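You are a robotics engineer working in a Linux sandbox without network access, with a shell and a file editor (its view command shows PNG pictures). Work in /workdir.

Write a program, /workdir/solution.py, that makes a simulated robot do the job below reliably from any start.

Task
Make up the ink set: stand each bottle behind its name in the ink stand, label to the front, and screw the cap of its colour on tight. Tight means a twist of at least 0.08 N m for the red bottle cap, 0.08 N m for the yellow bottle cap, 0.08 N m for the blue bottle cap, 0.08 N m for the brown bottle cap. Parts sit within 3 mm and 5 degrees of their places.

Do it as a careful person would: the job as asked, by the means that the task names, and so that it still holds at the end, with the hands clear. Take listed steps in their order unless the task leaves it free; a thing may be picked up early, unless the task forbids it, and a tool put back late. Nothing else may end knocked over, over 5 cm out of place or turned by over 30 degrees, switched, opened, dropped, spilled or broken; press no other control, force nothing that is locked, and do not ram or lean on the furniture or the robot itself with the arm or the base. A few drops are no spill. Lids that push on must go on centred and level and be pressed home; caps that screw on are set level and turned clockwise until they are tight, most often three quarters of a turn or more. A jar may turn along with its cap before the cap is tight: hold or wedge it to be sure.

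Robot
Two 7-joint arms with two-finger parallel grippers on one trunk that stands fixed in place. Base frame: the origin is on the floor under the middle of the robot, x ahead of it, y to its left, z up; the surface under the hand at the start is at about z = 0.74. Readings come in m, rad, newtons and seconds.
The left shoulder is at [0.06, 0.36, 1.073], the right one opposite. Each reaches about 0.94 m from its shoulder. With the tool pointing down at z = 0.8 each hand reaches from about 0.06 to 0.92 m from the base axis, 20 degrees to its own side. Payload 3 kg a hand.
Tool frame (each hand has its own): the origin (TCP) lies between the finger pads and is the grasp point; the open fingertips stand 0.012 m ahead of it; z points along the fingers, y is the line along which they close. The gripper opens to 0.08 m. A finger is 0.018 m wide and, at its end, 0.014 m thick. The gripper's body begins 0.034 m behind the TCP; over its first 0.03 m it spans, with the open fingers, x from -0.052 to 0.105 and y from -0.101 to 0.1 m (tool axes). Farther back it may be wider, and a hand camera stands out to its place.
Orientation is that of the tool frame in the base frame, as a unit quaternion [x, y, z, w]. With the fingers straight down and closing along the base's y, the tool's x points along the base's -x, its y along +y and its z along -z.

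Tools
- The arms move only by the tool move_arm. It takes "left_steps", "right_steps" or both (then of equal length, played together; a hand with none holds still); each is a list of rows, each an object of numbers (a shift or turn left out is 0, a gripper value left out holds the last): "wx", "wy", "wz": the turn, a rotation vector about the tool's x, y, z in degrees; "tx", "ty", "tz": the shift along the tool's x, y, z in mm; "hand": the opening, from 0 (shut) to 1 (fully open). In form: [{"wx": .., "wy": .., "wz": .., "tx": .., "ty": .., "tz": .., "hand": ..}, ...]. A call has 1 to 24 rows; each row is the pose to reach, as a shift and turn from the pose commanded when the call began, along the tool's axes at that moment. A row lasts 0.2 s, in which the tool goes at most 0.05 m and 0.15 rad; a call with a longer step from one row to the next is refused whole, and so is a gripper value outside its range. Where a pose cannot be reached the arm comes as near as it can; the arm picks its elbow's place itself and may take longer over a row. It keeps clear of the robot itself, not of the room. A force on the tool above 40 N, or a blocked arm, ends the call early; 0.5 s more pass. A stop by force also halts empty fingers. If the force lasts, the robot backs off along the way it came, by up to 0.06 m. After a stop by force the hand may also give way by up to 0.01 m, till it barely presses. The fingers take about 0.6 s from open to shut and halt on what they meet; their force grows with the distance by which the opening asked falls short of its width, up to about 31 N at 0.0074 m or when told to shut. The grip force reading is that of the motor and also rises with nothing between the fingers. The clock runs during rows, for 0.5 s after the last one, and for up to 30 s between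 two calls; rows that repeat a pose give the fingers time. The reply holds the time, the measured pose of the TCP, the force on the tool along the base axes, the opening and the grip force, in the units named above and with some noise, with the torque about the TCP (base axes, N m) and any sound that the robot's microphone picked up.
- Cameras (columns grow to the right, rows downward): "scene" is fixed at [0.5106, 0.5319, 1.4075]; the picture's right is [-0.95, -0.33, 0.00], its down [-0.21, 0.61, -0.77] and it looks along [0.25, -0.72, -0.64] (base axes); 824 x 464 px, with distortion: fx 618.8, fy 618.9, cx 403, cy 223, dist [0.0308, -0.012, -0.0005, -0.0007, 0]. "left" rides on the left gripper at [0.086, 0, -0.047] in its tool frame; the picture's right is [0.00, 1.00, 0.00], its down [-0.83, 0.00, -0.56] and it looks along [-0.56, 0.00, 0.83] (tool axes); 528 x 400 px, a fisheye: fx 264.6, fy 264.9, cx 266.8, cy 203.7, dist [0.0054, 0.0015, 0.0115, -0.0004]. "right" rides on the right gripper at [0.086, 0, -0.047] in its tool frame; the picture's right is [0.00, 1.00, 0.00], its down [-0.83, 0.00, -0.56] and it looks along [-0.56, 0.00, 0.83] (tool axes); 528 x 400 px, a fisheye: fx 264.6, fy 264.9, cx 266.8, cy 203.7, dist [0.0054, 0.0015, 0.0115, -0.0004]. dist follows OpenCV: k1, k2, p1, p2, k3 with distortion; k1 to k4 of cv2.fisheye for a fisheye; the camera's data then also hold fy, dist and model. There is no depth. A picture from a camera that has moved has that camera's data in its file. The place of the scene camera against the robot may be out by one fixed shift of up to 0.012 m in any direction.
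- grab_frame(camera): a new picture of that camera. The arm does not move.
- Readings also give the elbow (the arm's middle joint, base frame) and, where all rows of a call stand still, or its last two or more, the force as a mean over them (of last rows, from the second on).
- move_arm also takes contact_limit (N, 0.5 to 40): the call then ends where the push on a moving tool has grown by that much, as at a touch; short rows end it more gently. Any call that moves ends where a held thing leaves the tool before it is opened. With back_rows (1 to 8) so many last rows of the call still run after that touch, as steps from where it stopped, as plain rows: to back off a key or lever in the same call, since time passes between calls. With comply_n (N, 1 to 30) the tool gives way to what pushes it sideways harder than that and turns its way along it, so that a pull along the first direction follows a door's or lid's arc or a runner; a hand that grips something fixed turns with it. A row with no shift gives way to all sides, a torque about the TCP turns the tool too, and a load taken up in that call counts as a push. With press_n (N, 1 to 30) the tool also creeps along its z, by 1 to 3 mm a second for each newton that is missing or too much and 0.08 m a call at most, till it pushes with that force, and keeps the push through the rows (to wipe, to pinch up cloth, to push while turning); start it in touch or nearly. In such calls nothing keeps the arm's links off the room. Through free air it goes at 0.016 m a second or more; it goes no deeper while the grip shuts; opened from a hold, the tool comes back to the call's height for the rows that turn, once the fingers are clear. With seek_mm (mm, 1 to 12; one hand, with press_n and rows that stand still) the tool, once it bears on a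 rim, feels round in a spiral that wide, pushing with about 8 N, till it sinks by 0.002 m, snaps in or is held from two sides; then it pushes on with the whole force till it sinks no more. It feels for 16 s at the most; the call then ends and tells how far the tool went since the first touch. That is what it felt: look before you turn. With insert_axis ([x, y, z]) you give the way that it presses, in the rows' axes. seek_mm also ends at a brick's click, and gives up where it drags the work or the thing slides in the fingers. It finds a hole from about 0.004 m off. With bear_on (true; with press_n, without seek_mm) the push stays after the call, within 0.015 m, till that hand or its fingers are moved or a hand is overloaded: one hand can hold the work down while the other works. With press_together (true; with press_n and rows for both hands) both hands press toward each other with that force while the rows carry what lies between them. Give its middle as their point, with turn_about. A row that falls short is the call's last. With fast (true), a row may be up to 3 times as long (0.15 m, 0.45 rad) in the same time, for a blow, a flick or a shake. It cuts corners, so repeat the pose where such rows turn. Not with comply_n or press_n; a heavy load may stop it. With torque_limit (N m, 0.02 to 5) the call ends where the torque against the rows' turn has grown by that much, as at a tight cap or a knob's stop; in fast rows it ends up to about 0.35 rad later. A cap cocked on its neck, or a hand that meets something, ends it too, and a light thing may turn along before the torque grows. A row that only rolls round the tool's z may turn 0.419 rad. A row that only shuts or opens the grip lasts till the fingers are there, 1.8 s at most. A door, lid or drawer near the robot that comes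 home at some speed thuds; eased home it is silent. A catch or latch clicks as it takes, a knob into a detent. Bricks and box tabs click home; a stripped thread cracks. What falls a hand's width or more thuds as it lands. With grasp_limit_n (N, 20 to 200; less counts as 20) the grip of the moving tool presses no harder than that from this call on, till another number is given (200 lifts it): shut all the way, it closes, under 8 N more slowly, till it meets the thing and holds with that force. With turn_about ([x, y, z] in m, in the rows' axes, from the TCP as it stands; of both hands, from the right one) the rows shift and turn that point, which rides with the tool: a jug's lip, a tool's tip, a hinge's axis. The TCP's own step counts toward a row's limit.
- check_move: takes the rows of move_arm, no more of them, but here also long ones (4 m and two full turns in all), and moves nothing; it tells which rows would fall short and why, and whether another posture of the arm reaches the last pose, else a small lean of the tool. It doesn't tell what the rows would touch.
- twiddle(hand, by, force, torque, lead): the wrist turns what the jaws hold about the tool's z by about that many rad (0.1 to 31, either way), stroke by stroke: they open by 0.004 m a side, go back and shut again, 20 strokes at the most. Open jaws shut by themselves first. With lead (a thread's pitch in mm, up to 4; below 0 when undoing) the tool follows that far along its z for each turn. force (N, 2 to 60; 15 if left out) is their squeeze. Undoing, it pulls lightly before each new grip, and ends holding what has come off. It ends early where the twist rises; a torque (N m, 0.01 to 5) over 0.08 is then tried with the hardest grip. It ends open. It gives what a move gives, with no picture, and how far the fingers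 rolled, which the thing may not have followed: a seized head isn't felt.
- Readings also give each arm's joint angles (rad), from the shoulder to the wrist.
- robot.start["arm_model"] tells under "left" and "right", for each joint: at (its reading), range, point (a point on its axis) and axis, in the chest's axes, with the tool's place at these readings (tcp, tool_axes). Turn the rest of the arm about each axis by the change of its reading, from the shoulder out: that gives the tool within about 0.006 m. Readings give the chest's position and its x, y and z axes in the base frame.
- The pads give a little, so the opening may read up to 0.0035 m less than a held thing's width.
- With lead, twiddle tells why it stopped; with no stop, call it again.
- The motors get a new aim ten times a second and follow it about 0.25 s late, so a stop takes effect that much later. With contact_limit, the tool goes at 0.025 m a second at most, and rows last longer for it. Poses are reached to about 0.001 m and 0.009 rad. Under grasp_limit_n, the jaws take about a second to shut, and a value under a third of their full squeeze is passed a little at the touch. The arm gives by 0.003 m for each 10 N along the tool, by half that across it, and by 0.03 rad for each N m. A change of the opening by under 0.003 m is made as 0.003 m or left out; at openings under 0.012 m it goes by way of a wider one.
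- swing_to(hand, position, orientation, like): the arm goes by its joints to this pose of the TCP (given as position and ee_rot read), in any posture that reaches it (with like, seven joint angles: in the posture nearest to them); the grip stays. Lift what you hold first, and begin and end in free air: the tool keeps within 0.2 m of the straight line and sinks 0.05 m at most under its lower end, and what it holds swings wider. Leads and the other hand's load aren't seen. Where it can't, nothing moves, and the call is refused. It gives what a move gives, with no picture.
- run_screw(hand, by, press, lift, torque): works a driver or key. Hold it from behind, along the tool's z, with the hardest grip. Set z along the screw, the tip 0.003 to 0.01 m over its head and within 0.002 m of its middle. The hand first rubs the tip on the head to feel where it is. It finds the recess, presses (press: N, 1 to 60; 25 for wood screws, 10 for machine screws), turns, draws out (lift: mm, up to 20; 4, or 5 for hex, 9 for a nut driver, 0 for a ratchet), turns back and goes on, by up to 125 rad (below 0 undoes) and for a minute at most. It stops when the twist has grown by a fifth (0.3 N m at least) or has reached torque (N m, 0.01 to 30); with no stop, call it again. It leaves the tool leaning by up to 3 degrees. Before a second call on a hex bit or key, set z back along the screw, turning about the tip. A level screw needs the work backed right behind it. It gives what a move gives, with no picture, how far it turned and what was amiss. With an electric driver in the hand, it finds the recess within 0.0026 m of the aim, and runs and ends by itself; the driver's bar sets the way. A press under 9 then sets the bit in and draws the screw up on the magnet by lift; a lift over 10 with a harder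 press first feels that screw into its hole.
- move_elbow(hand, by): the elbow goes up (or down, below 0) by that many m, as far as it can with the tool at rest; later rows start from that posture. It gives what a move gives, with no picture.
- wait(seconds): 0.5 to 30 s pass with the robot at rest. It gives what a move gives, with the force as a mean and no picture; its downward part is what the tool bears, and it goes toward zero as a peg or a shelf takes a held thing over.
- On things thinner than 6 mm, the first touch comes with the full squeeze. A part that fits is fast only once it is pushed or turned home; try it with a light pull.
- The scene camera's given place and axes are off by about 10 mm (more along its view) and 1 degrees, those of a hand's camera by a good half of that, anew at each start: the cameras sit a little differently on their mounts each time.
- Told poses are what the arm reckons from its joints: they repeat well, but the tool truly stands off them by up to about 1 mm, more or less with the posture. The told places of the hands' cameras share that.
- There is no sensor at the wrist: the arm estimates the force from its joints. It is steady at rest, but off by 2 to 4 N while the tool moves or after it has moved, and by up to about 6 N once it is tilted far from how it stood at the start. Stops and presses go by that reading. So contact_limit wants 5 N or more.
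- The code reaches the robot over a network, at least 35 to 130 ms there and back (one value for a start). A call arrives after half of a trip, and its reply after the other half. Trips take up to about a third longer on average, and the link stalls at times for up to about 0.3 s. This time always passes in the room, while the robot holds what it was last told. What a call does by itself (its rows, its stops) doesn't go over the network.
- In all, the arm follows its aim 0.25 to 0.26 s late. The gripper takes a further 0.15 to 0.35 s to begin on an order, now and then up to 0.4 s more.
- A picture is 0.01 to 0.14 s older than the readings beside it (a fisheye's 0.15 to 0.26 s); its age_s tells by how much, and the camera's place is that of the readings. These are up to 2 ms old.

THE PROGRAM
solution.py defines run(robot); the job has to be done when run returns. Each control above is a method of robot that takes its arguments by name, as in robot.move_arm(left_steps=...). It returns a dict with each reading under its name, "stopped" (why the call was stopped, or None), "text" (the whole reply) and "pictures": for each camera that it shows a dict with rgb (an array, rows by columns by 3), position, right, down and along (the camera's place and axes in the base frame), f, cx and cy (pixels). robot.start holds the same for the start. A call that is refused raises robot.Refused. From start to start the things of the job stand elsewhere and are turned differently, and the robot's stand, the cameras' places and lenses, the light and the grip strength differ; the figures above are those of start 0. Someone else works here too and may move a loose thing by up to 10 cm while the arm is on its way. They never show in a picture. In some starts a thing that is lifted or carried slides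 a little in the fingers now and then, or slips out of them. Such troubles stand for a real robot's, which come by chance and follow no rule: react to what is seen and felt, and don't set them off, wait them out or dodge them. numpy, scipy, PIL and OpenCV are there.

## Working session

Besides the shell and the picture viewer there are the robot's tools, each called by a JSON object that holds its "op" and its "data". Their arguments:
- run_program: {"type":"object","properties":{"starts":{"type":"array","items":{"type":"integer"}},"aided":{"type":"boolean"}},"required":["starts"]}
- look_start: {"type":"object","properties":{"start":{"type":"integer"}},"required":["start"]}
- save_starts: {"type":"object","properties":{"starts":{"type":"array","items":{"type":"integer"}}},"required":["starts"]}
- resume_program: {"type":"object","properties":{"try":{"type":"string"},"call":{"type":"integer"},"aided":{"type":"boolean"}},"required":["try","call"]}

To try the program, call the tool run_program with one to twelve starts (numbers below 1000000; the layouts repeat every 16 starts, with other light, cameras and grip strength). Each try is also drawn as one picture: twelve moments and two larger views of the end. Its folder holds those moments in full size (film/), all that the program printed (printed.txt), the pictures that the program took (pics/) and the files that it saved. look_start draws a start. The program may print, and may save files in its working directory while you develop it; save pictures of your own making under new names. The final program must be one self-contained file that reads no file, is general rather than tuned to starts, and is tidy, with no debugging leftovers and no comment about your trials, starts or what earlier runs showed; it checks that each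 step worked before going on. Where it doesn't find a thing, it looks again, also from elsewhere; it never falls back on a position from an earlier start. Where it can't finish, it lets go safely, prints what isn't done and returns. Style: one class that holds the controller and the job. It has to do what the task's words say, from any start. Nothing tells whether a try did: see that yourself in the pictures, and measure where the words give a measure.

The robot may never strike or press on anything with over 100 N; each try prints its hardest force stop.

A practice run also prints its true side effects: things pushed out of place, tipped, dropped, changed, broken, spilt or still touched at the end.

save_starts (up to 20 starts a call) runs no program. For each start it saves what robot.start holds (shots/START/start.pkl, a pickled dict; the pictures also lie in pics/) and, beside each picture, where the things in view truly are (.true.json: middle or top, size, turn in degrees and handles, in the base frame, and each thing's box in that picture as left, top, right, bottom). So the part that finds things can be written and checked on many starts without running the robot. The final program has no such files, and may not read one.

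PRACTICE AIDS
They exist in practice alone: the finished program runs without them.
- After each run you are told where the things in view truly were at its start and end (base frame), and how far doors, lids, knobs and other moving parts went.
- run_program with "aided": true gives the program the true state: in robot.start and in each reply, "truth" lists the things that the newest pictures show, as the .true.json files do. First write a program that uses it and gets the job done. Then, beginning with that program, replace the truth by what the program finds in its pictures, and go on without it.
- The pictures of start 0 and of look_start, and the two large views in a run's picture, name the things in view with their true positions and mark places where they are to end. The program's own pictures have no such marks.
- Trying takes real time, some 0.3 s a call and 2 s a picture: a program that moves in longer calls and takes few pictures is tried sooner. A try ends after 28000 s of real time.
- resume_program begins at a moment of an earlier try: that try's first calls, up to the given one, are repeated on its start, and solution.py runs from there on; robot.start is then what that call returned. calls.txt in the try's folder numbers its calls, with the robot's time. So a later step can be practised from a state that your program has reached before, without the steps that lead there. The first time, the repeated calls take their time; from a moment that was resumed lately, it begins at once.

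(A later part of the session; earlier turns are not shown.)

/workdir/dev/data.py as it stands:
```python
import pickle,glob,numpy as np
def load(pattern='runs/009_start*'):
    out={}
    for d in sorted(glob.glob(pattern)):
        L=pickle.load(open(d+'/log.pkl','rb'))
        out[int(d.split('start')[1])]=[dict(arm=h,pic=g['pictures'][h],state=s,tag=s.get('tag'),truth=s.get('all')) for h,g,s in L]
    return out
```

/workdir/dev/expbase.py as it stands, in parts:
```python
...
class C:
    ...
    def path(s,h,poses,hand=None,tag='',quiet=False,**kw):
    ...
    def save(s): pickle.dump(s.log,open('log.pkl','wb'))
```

View /workdir/pics/m.png

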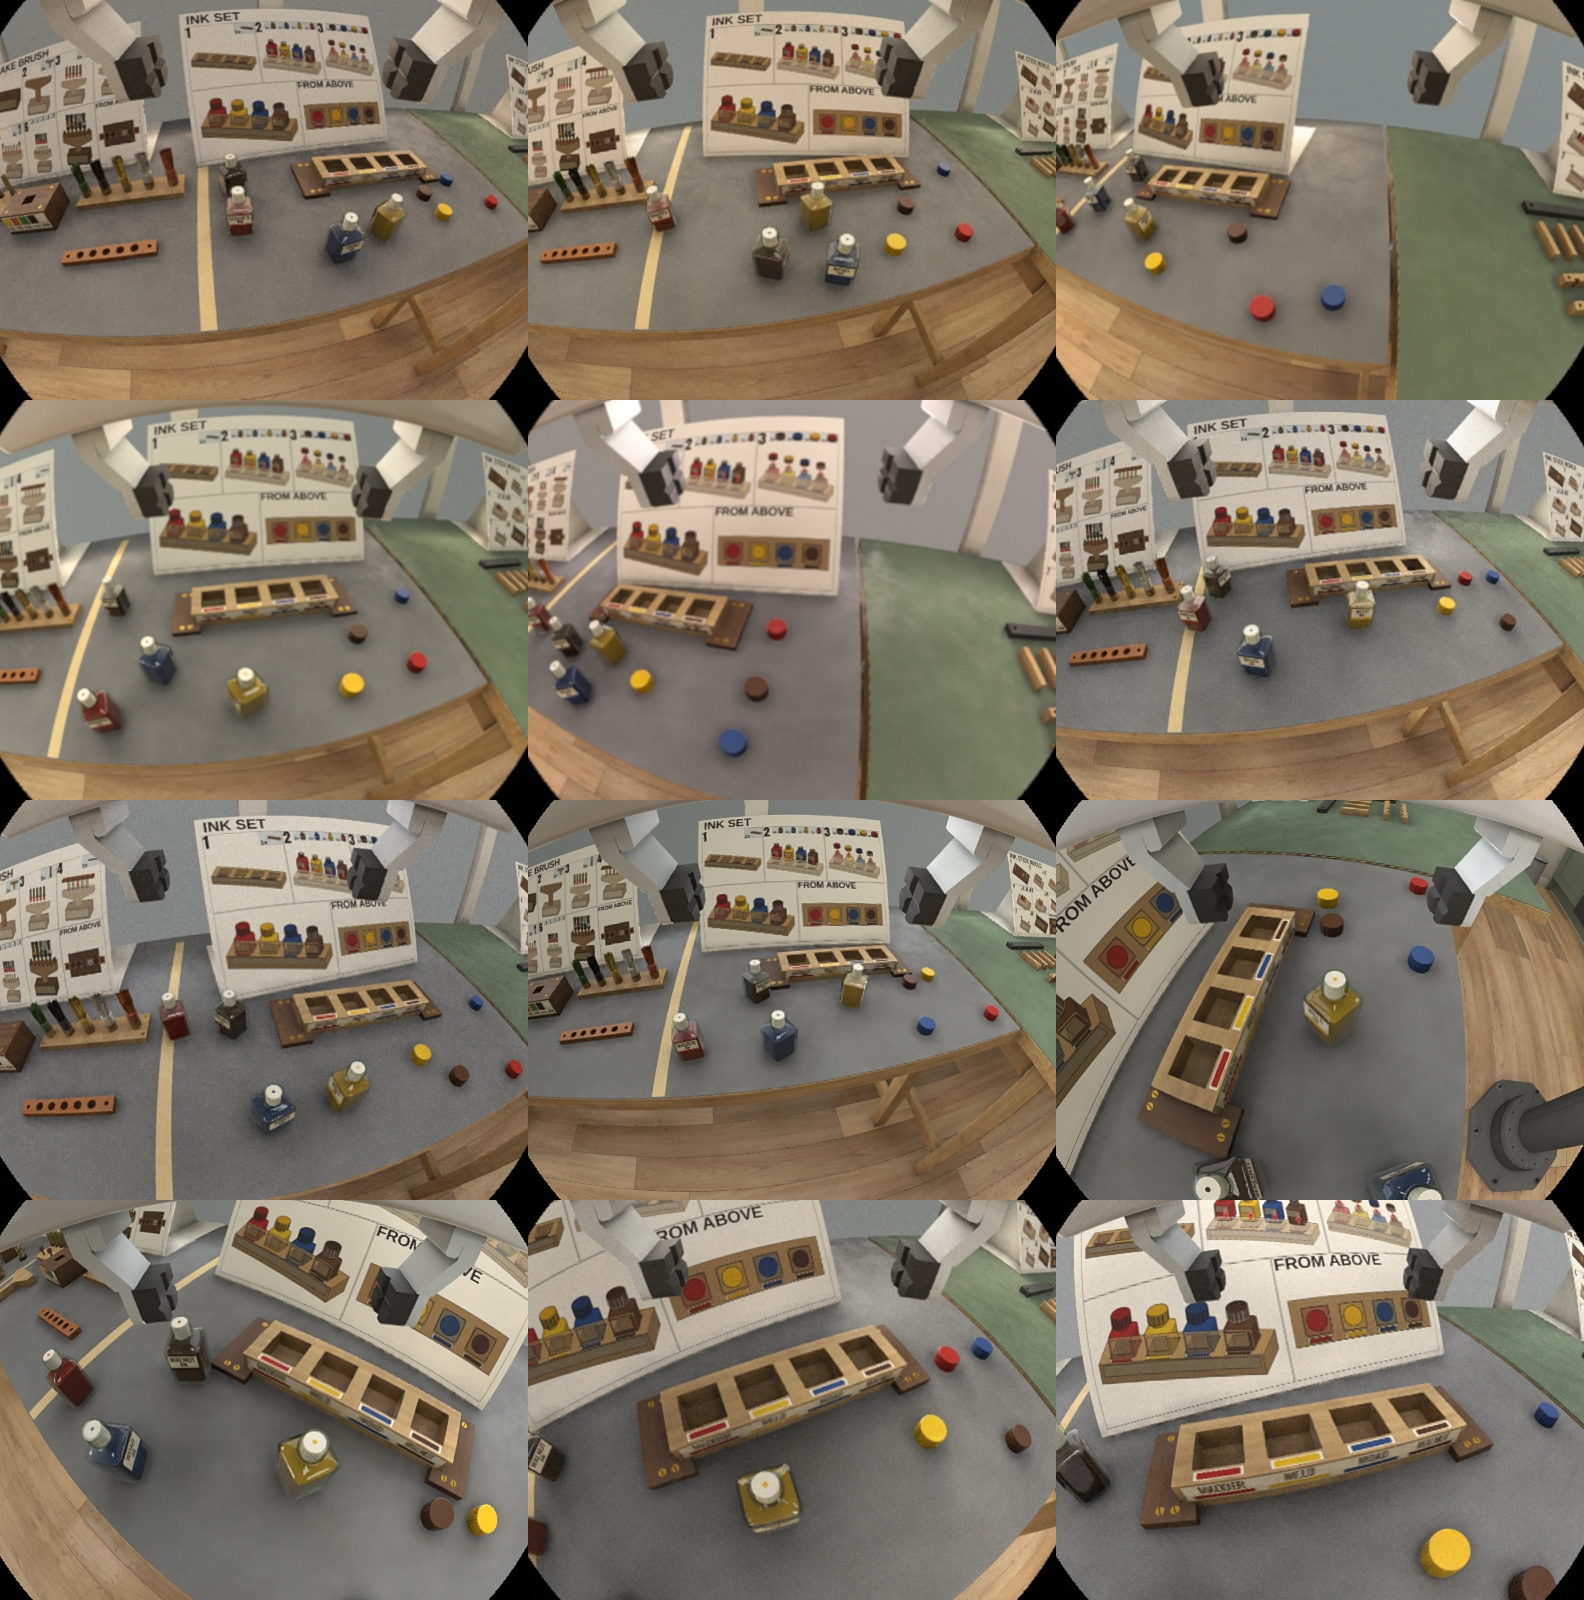

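```bash
cd /workdir; cat > dev/v1.py <<'E'
"""Prototype of the vision core."""
from types import SimpleNamespace
import cv2, numpy as np
from scipy.spatial.transform import Rotation
BENCH=0.740; STAND_TOP=0.028; PITCH=0.052; POCKET=0.0368
def rot_z(deg):
    a=np.radians(deg); c,s=np.cos(a),np.sin(a)
    return np.array([[c,-s,0],[s,c,0],[0,0,1.]])
def unit(v): return v/(np.linalg.norm(v,axis=-1,keepdims=True)+1e-12)
def rectangle(centre,u,v,step,inset=0.0015):
    """points on the outline, tangents and outward directions"""
    P,T,O=[],[],[]
    centre,u,v=map(np.array,(centre,u,v))
    for a,b in ((u,v),(-u,v),(v,u),(-v,u)):
        L=np.linalg.norm(b); s=np.linspace(-1,1,max(3,int(2*L/step)))*(1-inset/L)
        P.append(centre+a+s[:,None]*b); T.append(np.tile(unit(b),(len(s),1))); O.append(np.tile(unit(a),(len(s),1)))
    return np.vstack(P),np.vstack(T),np.vstack(O)
class V:
    def __init__(self): self.mount={'left':np.zeros(6),'right':np.zeros(6)}
    def make_view(self,arm,picture,state):
        axes=np.array([picture['right'],picture['down'],picture['along']]).T
        return SimpleNamespace(arm=arm,rgb=picture['rgb'].astype(np.float32),place=np.array(picture['position']),axes=Rotation.from_matrix(axes).as_matrix(),
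            focal=np.array([picture['f'],picture['fy']]),centre=np.array([picture['cx'],picture['cy']]),dist=np.array(picture['dist']),
            tcp=np.array(state[arm+'_position']),tool=Rotation.from_quat(state[arm+'_ee_rot']).as_matrix(),opening=state[arm+'_opening'])
    def camera(self,view):
        m=self.mount[view.arm]
        return view.place+view.axes@m[:3], view.axes@Rotation.from_rotvec(m[3:]).as_matrix()
    def project(self,view,points):
        eye,axes=self.camera(view)
        q=(points-eye)@axes
        r=np.hypot(q[...,0],q[...,1])+1e-12
        t=np.arctan2(r,q[...,2]); k=view.dist; t2=np.minimum(t,1.3)**2
        d=t*(1+t2*(k[0]+t2*(k[1]+t2*(k[2]+t2*k[3]))))
        return q[...,:2]*(d/r)[...,None]*view.focal+view.centre
    def sample(self,image,px):
        px=px.astype(np.float32); flat=px.reshape(-1,2); n=len(flat); pad=-n%1024
        flat=np.vstack([flat,np.zeros((pad,2),np.float32)]).reshape(-1,1024,2)
        out=cv2.remap(image,flat,None,cv2.INTER_LINEAR,borderMode=cv2.BORDER_REPLICATE)
        return out.reshape(n+pad,-1)[:n].reshape(px.shape[:-1]+image.shape[2:])
    def hand_boxes(self,opening):
        h=opening/2; B=[((-0.032,-0.102,-0.105),(0.032,0.102,-0.034))]
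        for lo,hi in (((-0.0095,h,-0.012),(0.0095,h+0.015,0.012)),((-0.0105,h+0.004,-0.036),(0.0105,h+0.028,-0.008))):
            B+=[(lo,hi),((lo[0],-hi[1],lo[2]),(hi[0],-lo[1],hi[2]))]
        return np.array(B)
    def crosses(self,a,b,lo,hi):
        d=b-a; d=np.where(abs(d)<1e-9,1e-9,d); t0=(lo-a)/d; t1=(hi-a)/d
        near=np.minimum(t0,t1).max(-1); far=np.maximum(t0,t1).min(-1)
        return (near<far)&(near<1)&(far>0)
    def visible(self,view,points):
        px=self.project(view,points); h,w=view.rgb.shape[:2]
        ok=(px>4).all(-1)&(px<(w-5,h-5)).all(-1)&(np.linalg.norm((px-view.centre)/view.focal,axis=-1)<1.04)
        eye=self.camera(view)[0]; a=(eye-view.tcp)@view.tool; b=(points-view.tcp)@view.tool
        for lo,hi in self.hand_boxes(view.opening): ok&=~self.crosses(a,b,lo-0.001,hi+0.001)
        return ok
    def stand_edges(self,x,view=None,pocket=POCKET,pitch=PITCH,L=0.222,Wd=0.06):
        parts=[rectangle((0,0,0),(Wd/2,0,0),(0,L/2,0),0.005)]
        for k in range(4):
            P,T,O=rectangle((0,(1.5-k)*pitch,0),(pocket/2,0,0),(0,pocket/2,0),0.004,0.003); parts.append((P,T,-O))
        P,T,O=(np.vstack(c) for c in zip(*parts)); R=rot_z(x[3])
        return P@R.T+x[:3],T@R.T,O@R.T
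    def find_edges(self,view,P,T,O,reach,channel):
        px=self.project(view,P); t=unit(self.project(view,P+1e-4*T)-px); n=t[:,::-1]*(1,-1)
        n*=np.sign(((self.project(view,P+1e-4*O)-px)*n).sum(-1))[:,None]
        s=np.arange(-reach-1.5,reach+1.51,0.5)
        grid=px[:,None,None]+s[None,:,None,None]*n[:,None,None]+np.array([-1.,0,1])[None,None,:,None]*t[:,None,None]
        prof=self.sample(view.rgb,grid).mean(2)
        g=(prof[:,:-4]+prof[:,1:-3]-prof[:,3:-1]-prof[:,4:])/3; s=s[2:-2]
        g=np.linalg.norm(g,axis=-1)/3**.5 if channel is None else np.maximum(g@channel,0)
        peak=(g[:,1:-1]>=g[:,:-2])&(g[:,1:-1]>g[:,2:])
        k=np.argmax(peak*g[:,1:-1]*np.exp(-0.5*(s[1:-1]/reach)**2),1)+1; i=np.arange(len(P))
        a,b,c=g[i,k-1],g[i,k],g[i,k+1]
        off=s[k]+0.25*(a-c)/np.minimum(a-2*b+c,-1e-6)
        return px+off[:,None]*n,n,np.where(peak[i,k-1],b,0)
    def fit(self,views,model,x0,sigma,reaches=(6,4,3,2,2),channel=None):
        x0=np.array(x0,float); sigma=np.array(sigma,float); x=x0.copy(); bias=0
        for reach in reaches:
            found=[]
            for v in views:
                P,T,O=model(x,v); e,n,g=self.find_edges(v,P,T,O,reach,channel)
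                found.append((e,n,self.visible(v,P),g))
            def residual(x): return np.concatenate([((self.project(v,model(x,v)[0])-e)*n).sum(-1)[ok] for v,(e,n,ok,g) in zip(views,found)])
            g=np.concatenate([g[ok] for _,_,ok,g in found]); trust=np.clip((g-2)/6,0,1)
            r0=residual(x); J=np.stack([(residual(x+d)-r0)/0.01 for d in np.diag(sigma*0.01)]+[np.ones_like(r0)*0.3],1)
            at=np.append((x-x0)/sigma,0); u=np.zeros(len(at)); u[-1]=bias
            for _ in range(5):
                r=r0+J@u; w=trust/(1+(r/(0.22*reach))**2)**2
                H=J.T@(J*w[:,None])+np.eye(len(u))
                u-=np.linalg.solve(H,J.T@(w*r)+at+u)
            x+=u[:-1]*sigma; bias=u[-1]
        r=r0+J@u
        good=(abs(r)<0.8)&(trust>0.3)
        return SimpleNamespace(x=x,share=good.mean() if len(r) else 0,count=good.sum(),rms=np.sqrt(np.mean(r[good]**2)),bias=bias*0.3,spread=np.sqrt(np.diag(np.linalg.inv(H)))[:-1]*sigma)
    def search_stand(self,view):
        res=0.002; best=(-1,None)
        gx,gy=np.mgrid[-0.04:0.0401:res,-0.12:0.1201:res]
        top=(abs(gx)<0.03)&(abs(gy)<0.111)&~((abs(gx)<POCKET/2)&(abs(abs(abs(gy)-PITCH)-PITCH/2)<POCKET/2))
        template=cv2.GaussianBlur(top.astype(np.float32),(0,0),1)
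        X,Y=np.mgrid[-0.32:0.32:res,-0.5:0.5:res]
        for yaw in range(-24,25,4):
            pts=np.stack([X,Y,0*X],-1)@rot_z(yaw).T+(0.75,0,BENCH+STAND_TOP)
            img=self.sample(view.rgb,self.project(view,pts))
            wood=np.minimum(img[...,0],img[...,0]-img[...,2]+90)
            score=cv2.matchTemplate(wood,template,cv2.TM_CCOEFF_NORMED)
            i,j=np.unravel_index(score.argmax(),score.shape)
            if score[i,j]>best[0]: best=(score[i,j],np.append(pts[i+gx.shape[0]//2,j+gx.shape[1]//2],yaw))
        return best
E
cat > dev/t1.py <<'E'
import sys,time; sys.path.insert(0,'dev')
from data import *; from v1 import *
np.set_printoptions(precision=2,suppress=True,linewidth=200)
D=load(); out={}
for s,L in D.items():
    v=V(); views=[v.make_view(e['arm'],e['pic'],e['state']) for e in L]
    tr=np.array(L[-1]['truth']['ink stand']['centre'])+[0,0,0.014]
    t=time.time()
    r=[v.search_stand(views[i]) for i in (0,1)]
    print(s,'search',[(round(float(a),2),(b[:3]-tr)[:2]*1000,b[3]) for a,b in r],round(time.time()-t,2))
    for arm in ['left','right']:
        cal=[w for w,e in zip(views,L) if e['arm']==arm and e['tag']=='cal']
        def model(x,view):
            v.mount[arm]=x[4:10]; return v.stand_edges(x,None,x[10],x[11],x[12],x[13])
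        ch=np.array([0.7,0.3,0])
        f=v.fit(cal,model,[*tr,0,0,0,0,0,0,0,POCKET,PITCH,.222,.06],[.005,.005,.0005,2]+[.005]*3+[.012]*3+[1e-3,1e-3,1e-3,1e-3],reaches=(16,12,8,6,4,3,2,2),channel=ch)
        v.mount[arm]=f.x[4:10]
        print('  ',arm,'stand',(f.x[:3]-tr)*1000,round(f.x[3],2),'mount',f.x[4:7]*1000,np.degrees(f.x[7:10]),'dims',f.x[10:]*1000,'share %.2f rms %.2f bias %.2f'%(f.share,f.rms,f.bias))
    out[s]=v.mount
pickle.dump(out,open('dev/mounts.pkl','wb'))
E
python3 dev/t1.py
```

```text
32 search [(0.65, array([  8., -20.]), np.float64(0.0)), (0.84, array([2., 4.]), np.float64(0.0))] 0.41
   left stand [ 0.25 -0.69 -0.37] -0.05 mount [ 5.75  0.89 15.02] [0.51 0.14 0.54] dims [ 36.66  51.76 220.88  59.35] share 0.92 rms 0.27 bias 0.01
   right stand [ 0.32  0.36 -0.18] -0.1 mount [-2.38  2.39 -1.74] [ 0.54 -0.07 -0.28] dims [ 37.05  52.06 221.92  59.52] share 1.00 rms 0.20 bias 0.17
34 search [(0.78, array([4., 2.]), np.float64(0.0)), (0.84, array([-2., -6.]), np.float64(0.0))] 0.37
   left stand [ 0.31  0.61 -0.23] 0.01 mount [-6.48 -2.68  8.26] [-0.13  0.34 -0.28] dims [ 36.84  51.86 221.24  59.53] share 1.00 rms 0.21 bias 0.06
   right stand [0.53 0.94 0.17] -0.19 mount [ 6.1  -4.86  1.45] [-0.8  -0.15  0.31] dims [ 37.32  52.26 222.53  59.74] share 1.00 rms 0.24 bias 0.13
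35 search [(0.84, array([2., 0.]), np.float64(0.0)), (0.84, array([4., 2.]), np.float64(0.0))] 0.26
   left stand [-0.03 -0.49 -0.13] -0.04 mount [-1.32  1.28 -2.04] [ 0.24 -0.01  0.58] dims [ 37.02  51.98 221.78  59.48] share 0.99 rms 0.20 bias 0.09
   right stand [0.4  1.26 0.15] -0.02 mount [ 0.01 -4.27 -4.25] [-0.06 -0.06  0.48] dims [ 37.17  52.15 222.2   59.61] share 0.98 rms 0.22 bias 0.22
36 search [(0.82, array([ 2., -4.]), np.float64(0.0)), (0.76, array([10.,  8.]), np.float64(0.0))] 0.27
   left stand [ 0.14  0.31 -0.47] -0.18 mount [ 0.24  1.26 -9.39] [ 0.55  0.32 -0.23] dims [ 36.8   51.82 221.26  59.28] share 0.98 rms 0.23 bias 0.18
   right stand [-0.17  1.47  0.12] 0.16 mount [ 0.42 -4.43  2.14] [-0.11  0.23 -0.61] dims [ 37.2   52.2  222.34  59.52] share 0.99 rms 0.24 bias 0.20
38 search [(0.83, array([ 6., -2.]), np.float64(0.0)), (0.83, array([-2.,  4.]), np.float64(0.0))] 0.27
   left stand [-0.15 -0.57 -0.35] -0.25 mount [ 0.8  -3.79  0.02] [ 0.21 -0.27  0.33] dims [ 36.82  51.85 221.35  59.47] share 0.97 rms 0.23 bias 0.11
   right stand [0.04 0.38 0.1 ] 0.01 mount [-3.54 -3.65  2.28] [-0.56  0.14  0.12] dims [ 37.24  52.18 222.33  59.86] share 0.93 rms 0.26 bias 0.30
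39 search [(0.78, array([ 2., -2.]), np.float64(0.0)), (0.71, array([8., 8.]), np.float64(0.0))] 0.27
   left stand [ 0.28 -0.53 -0.47] -0.24 mount [ 1.44 -3.12  9.22] [-0.22 -0.52  0.18] dims [ 36.63  51.75 221.09  59.51] share 0.89 rms 0.26 bias -0.01
   right stand [ 0.21 -0.95 -0.37] 0.16 mount [ 3.16 -0.7   5.35] [ 0.56 -0.66  0.1 ] dims [ 36.83  51.88 221.1   59.21] share 0.92 rms 0.24 bias 0.06
41 search [(0.85, array([10., -2.]), np.float64(0.0)), (0.8, array([0., 2.]), np.float64(0.0))] 0.27
   left stand [ 0.3   0.45 -0.59] 0.16 mount [-1.27 -6.69 -6.51] [0.06 0.27 0.18] dims [ 36.65  51.69 220.84  59.49] share 0.98 rms 0.23 bias -0.03
   right stand [-1.05  1.62 -0.11] 0.57 mount [ 1.44 -0.14  7.88] [0.27 0.54 0.01] dims [ 37.18  52.07 221.91  59.6 ] share 0.98 rms 0.22 bias 0.17
44 search [(0.81, array([-8., -8.]), np.float64(0.0)), (0.81, array([12.,  4.]), np.float64(0.0))] 0.25
   left stand [ 0.43  0.37 -0.18] 0.1 mount [5.54 5.48 1.11] [ 0.21  0.41 -0.23] dims [ 36.95  51.91 221.41  59.52] share 1.00 rms 0.21 bias 0.03
   right stand [0.54 1.11 0.25] 0.03 mount [ 0.98 -5.22 -4.96] [ 0.12 -0.16 -0.14] dims [ 37.34  52.26 222.45  59.67] share 1.00 rms 0.19 bias 0.06
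```

```bash
cd /workdir; sed -i 's/POCKET=0.0368/POCKET=0.037/; s/Wd=0.06)/Wd=0.0596)/' dev/v1.py; sed -i 's/\[1e-3,1e-3,1e-3,1e-3\]/[1e-6]*4/; s/PITCH,.222,.06\]/PITCH,.2217,.0596]/' dev/t1.py; python3 dev/t1.py | grep -v search | cut -c1-100 | head -6; cat > dev/t2.py <<'E'
import sys,time; sys.path.insert(0,'dev')
from data import *; from v1 import *
from PIL import Image
D=load(); M=pickle.load(open('dev/mounts.pkl','rb'))
tiles=[];tiles2=[]
for s in [32,35,38,39]:
    v=V(); v.mount=M[s]
    for e in D[s]:
        if e['tag'].startswith('hover') and e['arm']=='left':
            t=[b for k,b in e['truth'].items() if k.startswith(e['tag'].split()[1])][0]
            if abs(t['yaw']+90)>50: continue
            w=v.make_view(e['arm'],e['pic'],e['state'])
            Z,Y=np.mgrid[0.06:0:-0.0002,0.025:-0.025:-0.0002]
            P=np.stack([0*Z-0.018,Y,Z],-1)@rot_z(t['yaw']+90).T+[*t['centre'][:2],0.74]
            im=v.sample(w.rgb,v.project(w,P)).astype(np.uint8); im[::50,:8]=(0,255,0); im[:8,25::50]=(0,255,0)
            X,Y=np.mgrid[0.025:-0.025:-0.0002,0.025:-0.025:-0.0002]
            P=np.stack([X,Y,0*X+0.07],-1)@rot_z(t['yaw']+90).T+[*t['centre'][:2],0.74]
            im2=v.sample(w.rgb,v.project(w,P)).astype(np.uint8); im2[25::50,:8]=(0,255,0); im2[:8,25::50]=(0,255,0)
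            tiles.append(np.vstack([im2,im]))
print(len(tiles))
Image.fromarray(np.vstack([np.hstack(tiles[:6]),np.hstack(tiles[-6:])])).save('pics/m.png')
E
python3 dev/t2.py
```

```text
   left stand [ 0.57 -0.91 -0.77] -0.03 mount [ 5.56  0.93 14.65] [0.52 0.17 0.53] dims [ 37.   52. 
   right stand [ 0.28  0.34 -0.13] -0.08 mount [-2.37  2.33 -1.64] [ 0.52 -0.07 -0.29] dims [ 37.   
   left stand [ 0.43  0.56 -0.44] 0.02 mount [-6.5  -2.66  8.02] [-0.11  0.34 -0.29] dims [ 37.   52
   right stand [0.22 0.78 0.55] -0.13 mount [ 5.74 -4.99  1.75] [-0.85 -0.05  0.27] dims [ 37.   52.
   left stand [-0.03 -0.49 -0.14] -0.03 mount [-1.35  1.22 -2.07] [ 0.23 -0.01  0.58] dims [ 37.   5
   right stand [0.31 1.21 0.29] -0.01 mount [ 0.01 -4.31 -3.86] [-0.07 -0.06  0.46] dims [ 37.   52.
10
```

View /workdir/pics/m.png

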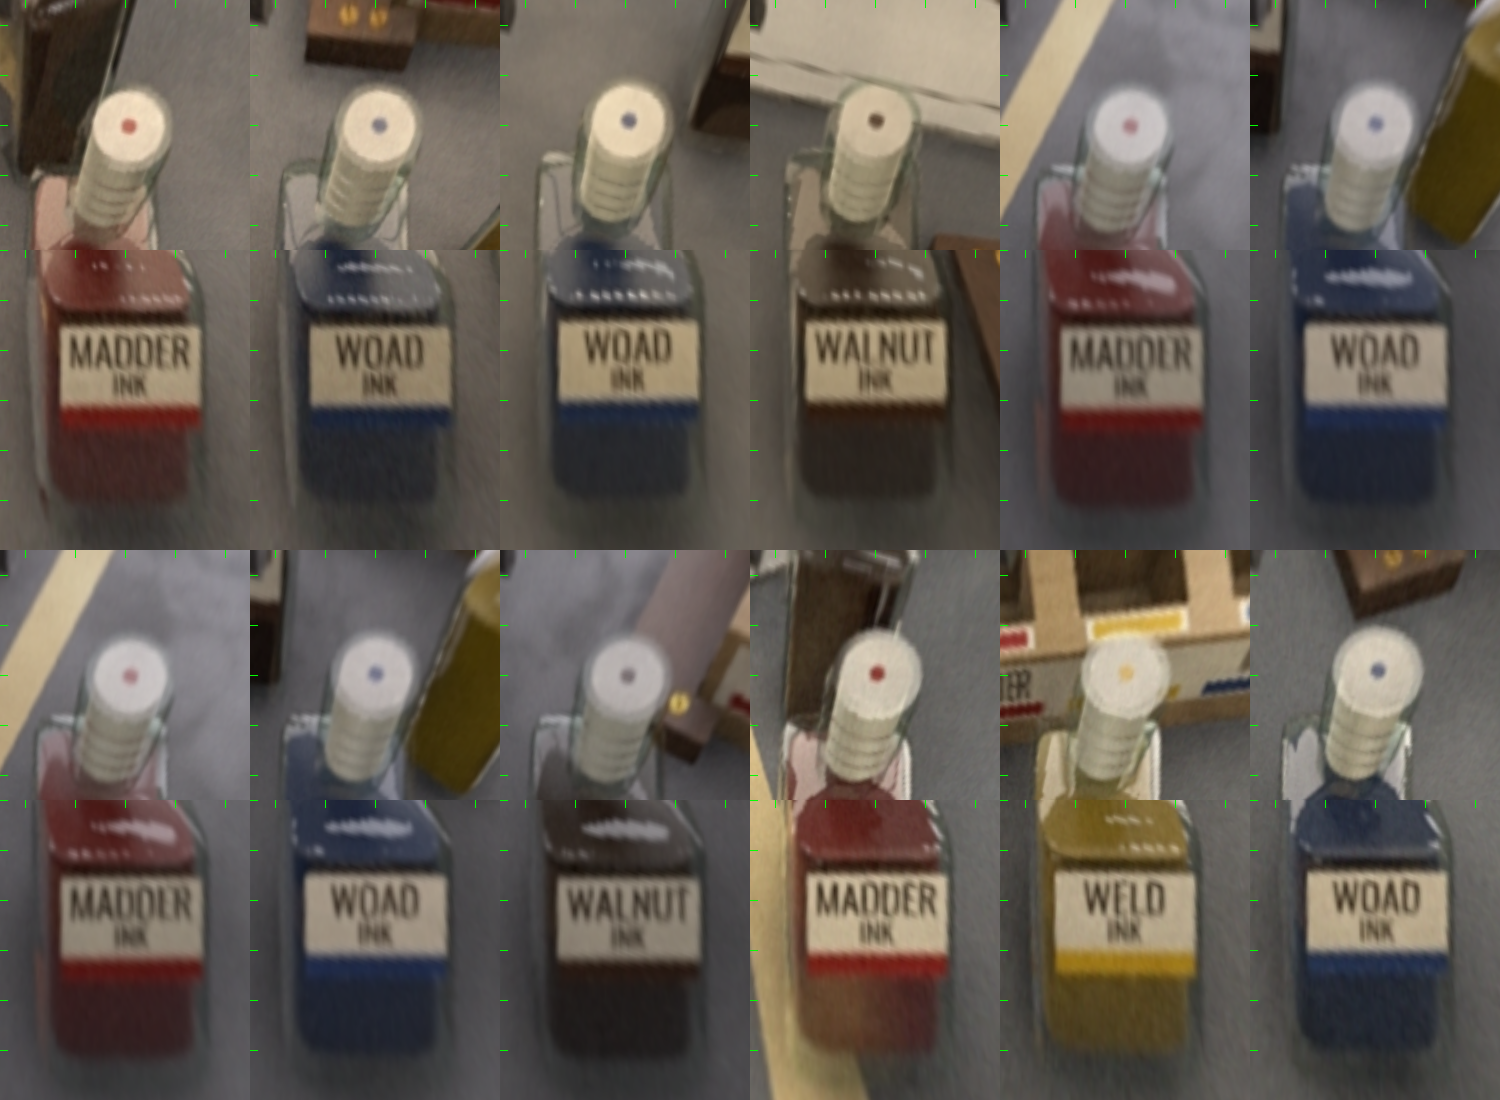

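```bash
cd /workdir && ls -la . dev runs && cat dev/v1.py
```

```text
.:
total 44
drwxr-xr-x  7 agent agent 4096 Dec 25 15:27 .
drwxr-xr-x 22 root  root  4096 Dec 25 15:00 ..
drwxr-xr-x  2 agent agent 4096 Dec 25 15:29 dev
drwxr-xr-x  2 agent agent 4096 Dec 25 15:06 pics
drwxr-xr-x 17 agent agent 4096 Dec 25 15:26 runs
drwxr-xr-x 18 agent agent 4096 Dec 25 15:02 shots
-rw-r--r--  1 agent agent  612 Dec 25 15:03 show_truth.py
-rw-r--r--  1 agent agent 4724 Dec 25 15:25 solution.py
drwxr-xr-x  3 agent agent 4096 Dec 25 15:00 start0

dev:
total 68
drwxr-xr-x 2 agent agent 4096 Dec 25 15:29 .
drwxr-xr-x 7 agent agent 4096 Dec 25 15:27 ..
-rw-r--r-- 1 agent agent 1200 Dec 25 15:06 cam.py
-rw-r--r-- 1 agent agent  314 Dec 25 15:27 data.py
-rw-r--r-- 1 agent agent  935 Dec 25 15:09 e1.py
-rw-r--r-- 1 agent agent 1369 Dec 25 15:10 e2.py
-rw-r--r-- 1 agent agent  856 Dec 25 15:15 e3.py
-rw-r--r-- 1 agent agent 1742 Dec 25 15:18 e4.py
-rw-r--r-- 1 agent agent 1690 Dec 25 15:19 e5.py
-rw-r--r-- 1 agent agent 1989 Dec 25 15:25 e6.py
-rw-r--r-- 1 agent agent 2735 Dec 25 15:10 expbase.py
-rw-r--r-- 1 agent agent  458 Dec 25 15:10 mos.py
-rw-r--r-- 1 agent agent 1461 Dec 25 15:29 mounts.pkl
-rw-r--r-- 1 agent agent 1185 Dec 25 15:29 t1.py
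-rw-r--r-- 1 agent agent 1179 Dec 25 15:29 t2.py
-rw-r--r-- 1 agent agent 6666 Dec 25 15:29 v1.py

runs:
total 68
drwxr-xr-x 17 agent agent 4096 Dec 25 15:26 .
drwxr-xr-x  7 agent agent 4096 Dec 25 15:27 ..
drwxr-xr-x  4 agent agent 4096 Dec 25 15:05 002_start1
drwxr-xr-x  4 agent agent 4096 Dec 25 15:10 003_start1
drwxr-xr-x  4 agent agent 4096 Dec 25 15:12 004_start1
drwxr-xr-x  4 agent agent 4096 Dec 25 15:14 005_start1
drwxr-xr-x  4 agent agent 4096 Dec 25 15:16 006_start1
drwxr-xr-x  4 agent agent 4096 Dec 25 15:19 007_start12
drwxr-xr-x  4 agent agent 4096 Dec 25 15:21 008_start12
drwxr-xr-x  4 agent agent 4096 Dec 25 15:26 009_start32
drwxr-xr-x  4 agent agent 4096 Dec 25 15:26 009_start34
drwxr-xr-x  4 agent agent 4096 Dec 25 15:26 009_start35
drwxr-xr-x  4 agent agent 4096 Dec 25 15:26 009_start36
drwxr-xr-x  4 agent agent 4096 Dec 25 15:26 009_start38
drwxr-xr-x  4 agent agent 4096 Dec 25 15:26 009_start39
drwxr-xr-x  4 agent agent 4096 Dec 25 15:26 009_start41
drwxr-xr-x  4 agent agent 4096 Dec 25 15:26 009_start44
"""Prototype of the vision core."""
from types import SimpleNamespace
import cv2, numpy as np
from scipy.spatial.transform import Rotation
BENCH=0.740; STAND_TOP=0.028; PITCH=0.052; POCKET=0.037
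def rot_z(deg):
    a=np.radians(deg); c,s=np.cos(a),np.sin(a)
    return np.array([[c,-s,0],[s,c,0],[0,0,1.]])
def unit(v): return v/(np.linalg.norm(v,axis=-1,keepdims=True)+1e-12)
def rectangle(centre,u,v,step,inset=0.0015):
    """points on the outline, tangents and outward directions"""
    P,T,O=[],[],[]
    centre,u,v=map(np.array,(centre,u,v))
    for a,b in ((u,v),(-u,v),(v,u),(-v,u)):
        L=np.linalg.norm(b); s=np.linspace(-1,1,max(3,int(2*L/step)))*(1-inset/L)
        P.append(centre+a+s[:,None]*b); T.append(np.tile(unit(b),(len(s),1))); O.append(np.tile(unit(a),(len(s),1)))
    return np.vstack(P),np.vstack(T),np.vstack(O)
class V:
    def __init__(self): self.mount={'left':np.zeros(6),'right':np.zeros(6)}
    def make_view(self,arm,picture,state):
        axes=np.array([picture['right'],picture['down'],picture['along']]).T
        return SimpleNamespace(arm=arm,rgb=picture['rgb'].astype(np.float32),place=np.array(picture['position']),axes=Rotation.from_matrix(axes).as_matrix(),
            focal=np.array([picture['f'],picture['fy']]),centre=np.array([picture['cx'],picture['cy']]),dist=np.array(picture['dist']),
            tcp=np.array(state[arm+'_position']),tool=Rotation.from_quat(state[arm+'_ee_rot']).as_matrix(),opening=state[arm+'_opening'])
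    def camera(self,view):
        m=self.mount[view.arm]
        return view.place+view.axes@m[:3], view.axes@Rotation.from_rotvec(m[3:]).as_matrix()
    def project(self,view,points):
        eye,axes=self.camera(view)
        q=(points-eye)@axes
        r=np.hypot(q[...,0],q[...,1])+1e-12
        t=np.arctan2(r,q[...,2]); k=view.dist; t2=np.minimum(t,1.3)**2
        d=t*(1+t2*(k[0]+t2*(k[1]+t2*(k[2]+t2*k[3]))))
        return q[...,:2]*(d/r)[...,None]*view.focal+view.centre
    def sample(self,image,px):
        px=px.astype(np.float32); flat=px.reshape(-1,2); n=len(flat); pad=-n%1024
        flat=np.vstack([flat,np.zeros((pad,2),np.float32)]).reshape(-1,1024,2)
        out=cv2.remap(image,flat,None,cv2.INTER_LINEAR,borderMode=cv2.BORDER_REPLICATE)
        return out.reshape(n+pad,-1)[:n].reshape(px.shape[:-1]+image.shape[2:])
    def hand_boxes(self,opening):
        h=opening/2; B=[((-0.032,-0.102,-0.105),(0.032,0.102,-0.034))]
        for lo,hi in (((-0.0095,h,-0.012),(0.0095,h+0.015,0.012)),((-0.0105,h+0.004,-0.036),(0.0105,h+0.028,-0.008))):
            B+=[(lo,hi),((lo[0],-hi[1],lo[2]),(hi[0],-lo[1],hi[2]))]
        return np.array(B)
    def crosses(self,a,b,lo,hi):
        d=b-a; d=np.where(abs(d)<1e-9,1e-9,d); t0=(lo-a)/d; t1=(hi-a)/d
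        near=np.minimum(t0,t1).max(-1); far=np.maximum(t0,t1).min(-1)
        return (near<far)&(near<1)&(far>0)
    def visible(self,view,points):
        px=self.project(view,points); h,w=view.rgb.shape[:2]
        ok=(px>4).all(-1)&(px<(w-5,h-5)).all(-1)&(np.linalg.norm((px-view.centre)/view.focal,axis=-1)<1.04)
        eye=self.camera(view)[0]; a=(eye-view.tcp)@view.tool; b=(points-view.tcp)@view.tool
        for lo,hi in self.hand_boxes(view.opening): ok&=~self.crosses(a,b,lo-0.001,hi+0.001)
        return ok
    def stand_edges(self,x,view=None,pocket=POCKET,pitch=PITCH,L=0.222,Wd=0.0596):
        parts=[rectangle((0,0,0),(Wd/2,0,0),(0,L/2,0),0.005)]
        for k in range(4):
            P,T,O=rectangle((0,(1.5-k)*pitch,0),(pocket/2,0,0),(0,pocket/2,0),0.004,0.003); parts.append((P,T,-O))
        P,T,O=(np.vstack(c) for c in zip(*parts)); R=rot_z(x[3])
        return P@R.T+x[:3],T@R.T,O@R.T
    def find_edges(self,view,P,T,O,reach,channel):
        px=self.project(view,P); t=unit(self.project(view,P+1e-4*T)-px); n=t[:,::-1]*(1,-1)
        n*=np.sign(((self.project(view,P+1e-4*O)-px)*n).sum(-1))[:,None]
        s=np.arange(-reach-1.5,reach+1.51,0.5)
        grid=px[:,None,None]+s[None,:,None,None]*n[:,None,None]+np.array([-1.,0,1])[None,None,:,None]*t[:,None,None]
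        prof=self.sample(view.rgb,grid).mean(2)
        g=(prof[:,:-4]+prof[:,1:-3]-prof[:,3:-1]-prof[:,4:])/3; s=s[2:-2]
        g=np.linalg.norm(g,axis=-1)/3**.5 if channel is None else np.maximum(g@channel,0)
        peak=(g[:,1:-1]>=g[:,:-2])&(g[:,1:-1]>g[:,2:])
        k=np.argmax(peak*g[:,1:-1]*np.exp(-0.5*(s[1:-1]/reach)**2),1)+1; i=np.arange(len(P))
        a,b,c=g[i,k-1],g[i,k],g[i,k+1]
        off=s[k]+0.25*(a-c)/np.minimum(a-2*b+c,-1e-6)
        return px+off[:,None]*n,n,np.where(peak[i,k-1],b,0)
    def fit(self,views,model,x0,sigma,reaches=(6,4,3,2,2),channel=None):
        x0=np.array(x0,float); sigma=np.array(sigma,float); x=x0.copy(); bias=0
        for reach in reaches:
            found=[]
            for v in views:
                P,T,O=model(x,v); e,n,g=self.find_edges(v,P,T,O,reach,channel)
                found.append((e,n,self.visible(v,P),g))
            def residual(x): return np.concatenate([((self.project(v,model(x,v)[0])-e)*n).sum(-1)[ok] for v,(e,n,ok,g) in zip(views,found)])
            g=np.concatenate([g[ok] for _,_,ok,g in found]); trust=np.clip((g-2)/6,0,1)
            r0=residual(x); J=np.stack([(residual(x+d)-r0)/0.01 for d in np.diag(sigma*0.01)]+[np.ones_like(r0)*0.3],1)
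            at=np.append((x-x0)/sigma,0); u=np.zeros(len(at)); u[-1]=bias
            for _ in range(5):
                r=r0+J@u; w=trust/(1+(r/(0.22*reach))**2)**2
                H=J.T@(J*w[:,None])+np.eye(len(u))
                u-=np.linalg.solve(H,J.T@(w*r)+at+u)
            x+=u[:-1]*sigma; bias=u[-1]
        r=r0+J@u
        good=(abs(r)<0.8)&(trust>0.3)
        return SimpleNamespace(x=x,share=good.mean() if len(r) else 0,count=good.sum(),rms=np.sqrt(np.mean(r[good]**2)),bias=bias*0.3,spread=np.sqrt(np.diag(np.linalg.inv(H)))[:-1]*sigma)
    def search_stand(self,view):
        res=0.002; best=(-1,None)
        gx,gy=np.mgrid[-0.04:0.0401:res,-0.12:0.1201:res]
        top=(abs(gx)<0.03)&(abs(gy)<0.111)&~((abs(gx)<POCKET/2)&(abs(abs(abs(gy)-PITCH)-PITCH/2)<POCKET/2))
        template=cv2.GaussianBlur(top.astype(np.float32),(0,0),1)
        X,Y=np.mgrid[-0.32:0.32:res,-0.5:0.5:res]
        for yaw in range(-24,25,4):
            pts=np.stack([X,Y,0*X],-1)@rot_z(yaw).T+(0.75,0,BENCH+STAND_TOP)
            img=self.sample(view.rgb,self.project(view,pts))
            wood=np.minimum(img[...,0],img[...,0]-img[...,2]+90)
            score=cv2.matchTemplate(wood,template,cv2.TM_CCOEFF_NORMED)
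            i,j=np.unravel_index(score.argmax(),score.shape)
            if score[i,j]>best[0]: best=(score[i,j],np.append(pts[i+gx.shape[0]//2,j+gx.shape[1]//2],yaw))
        return best
```

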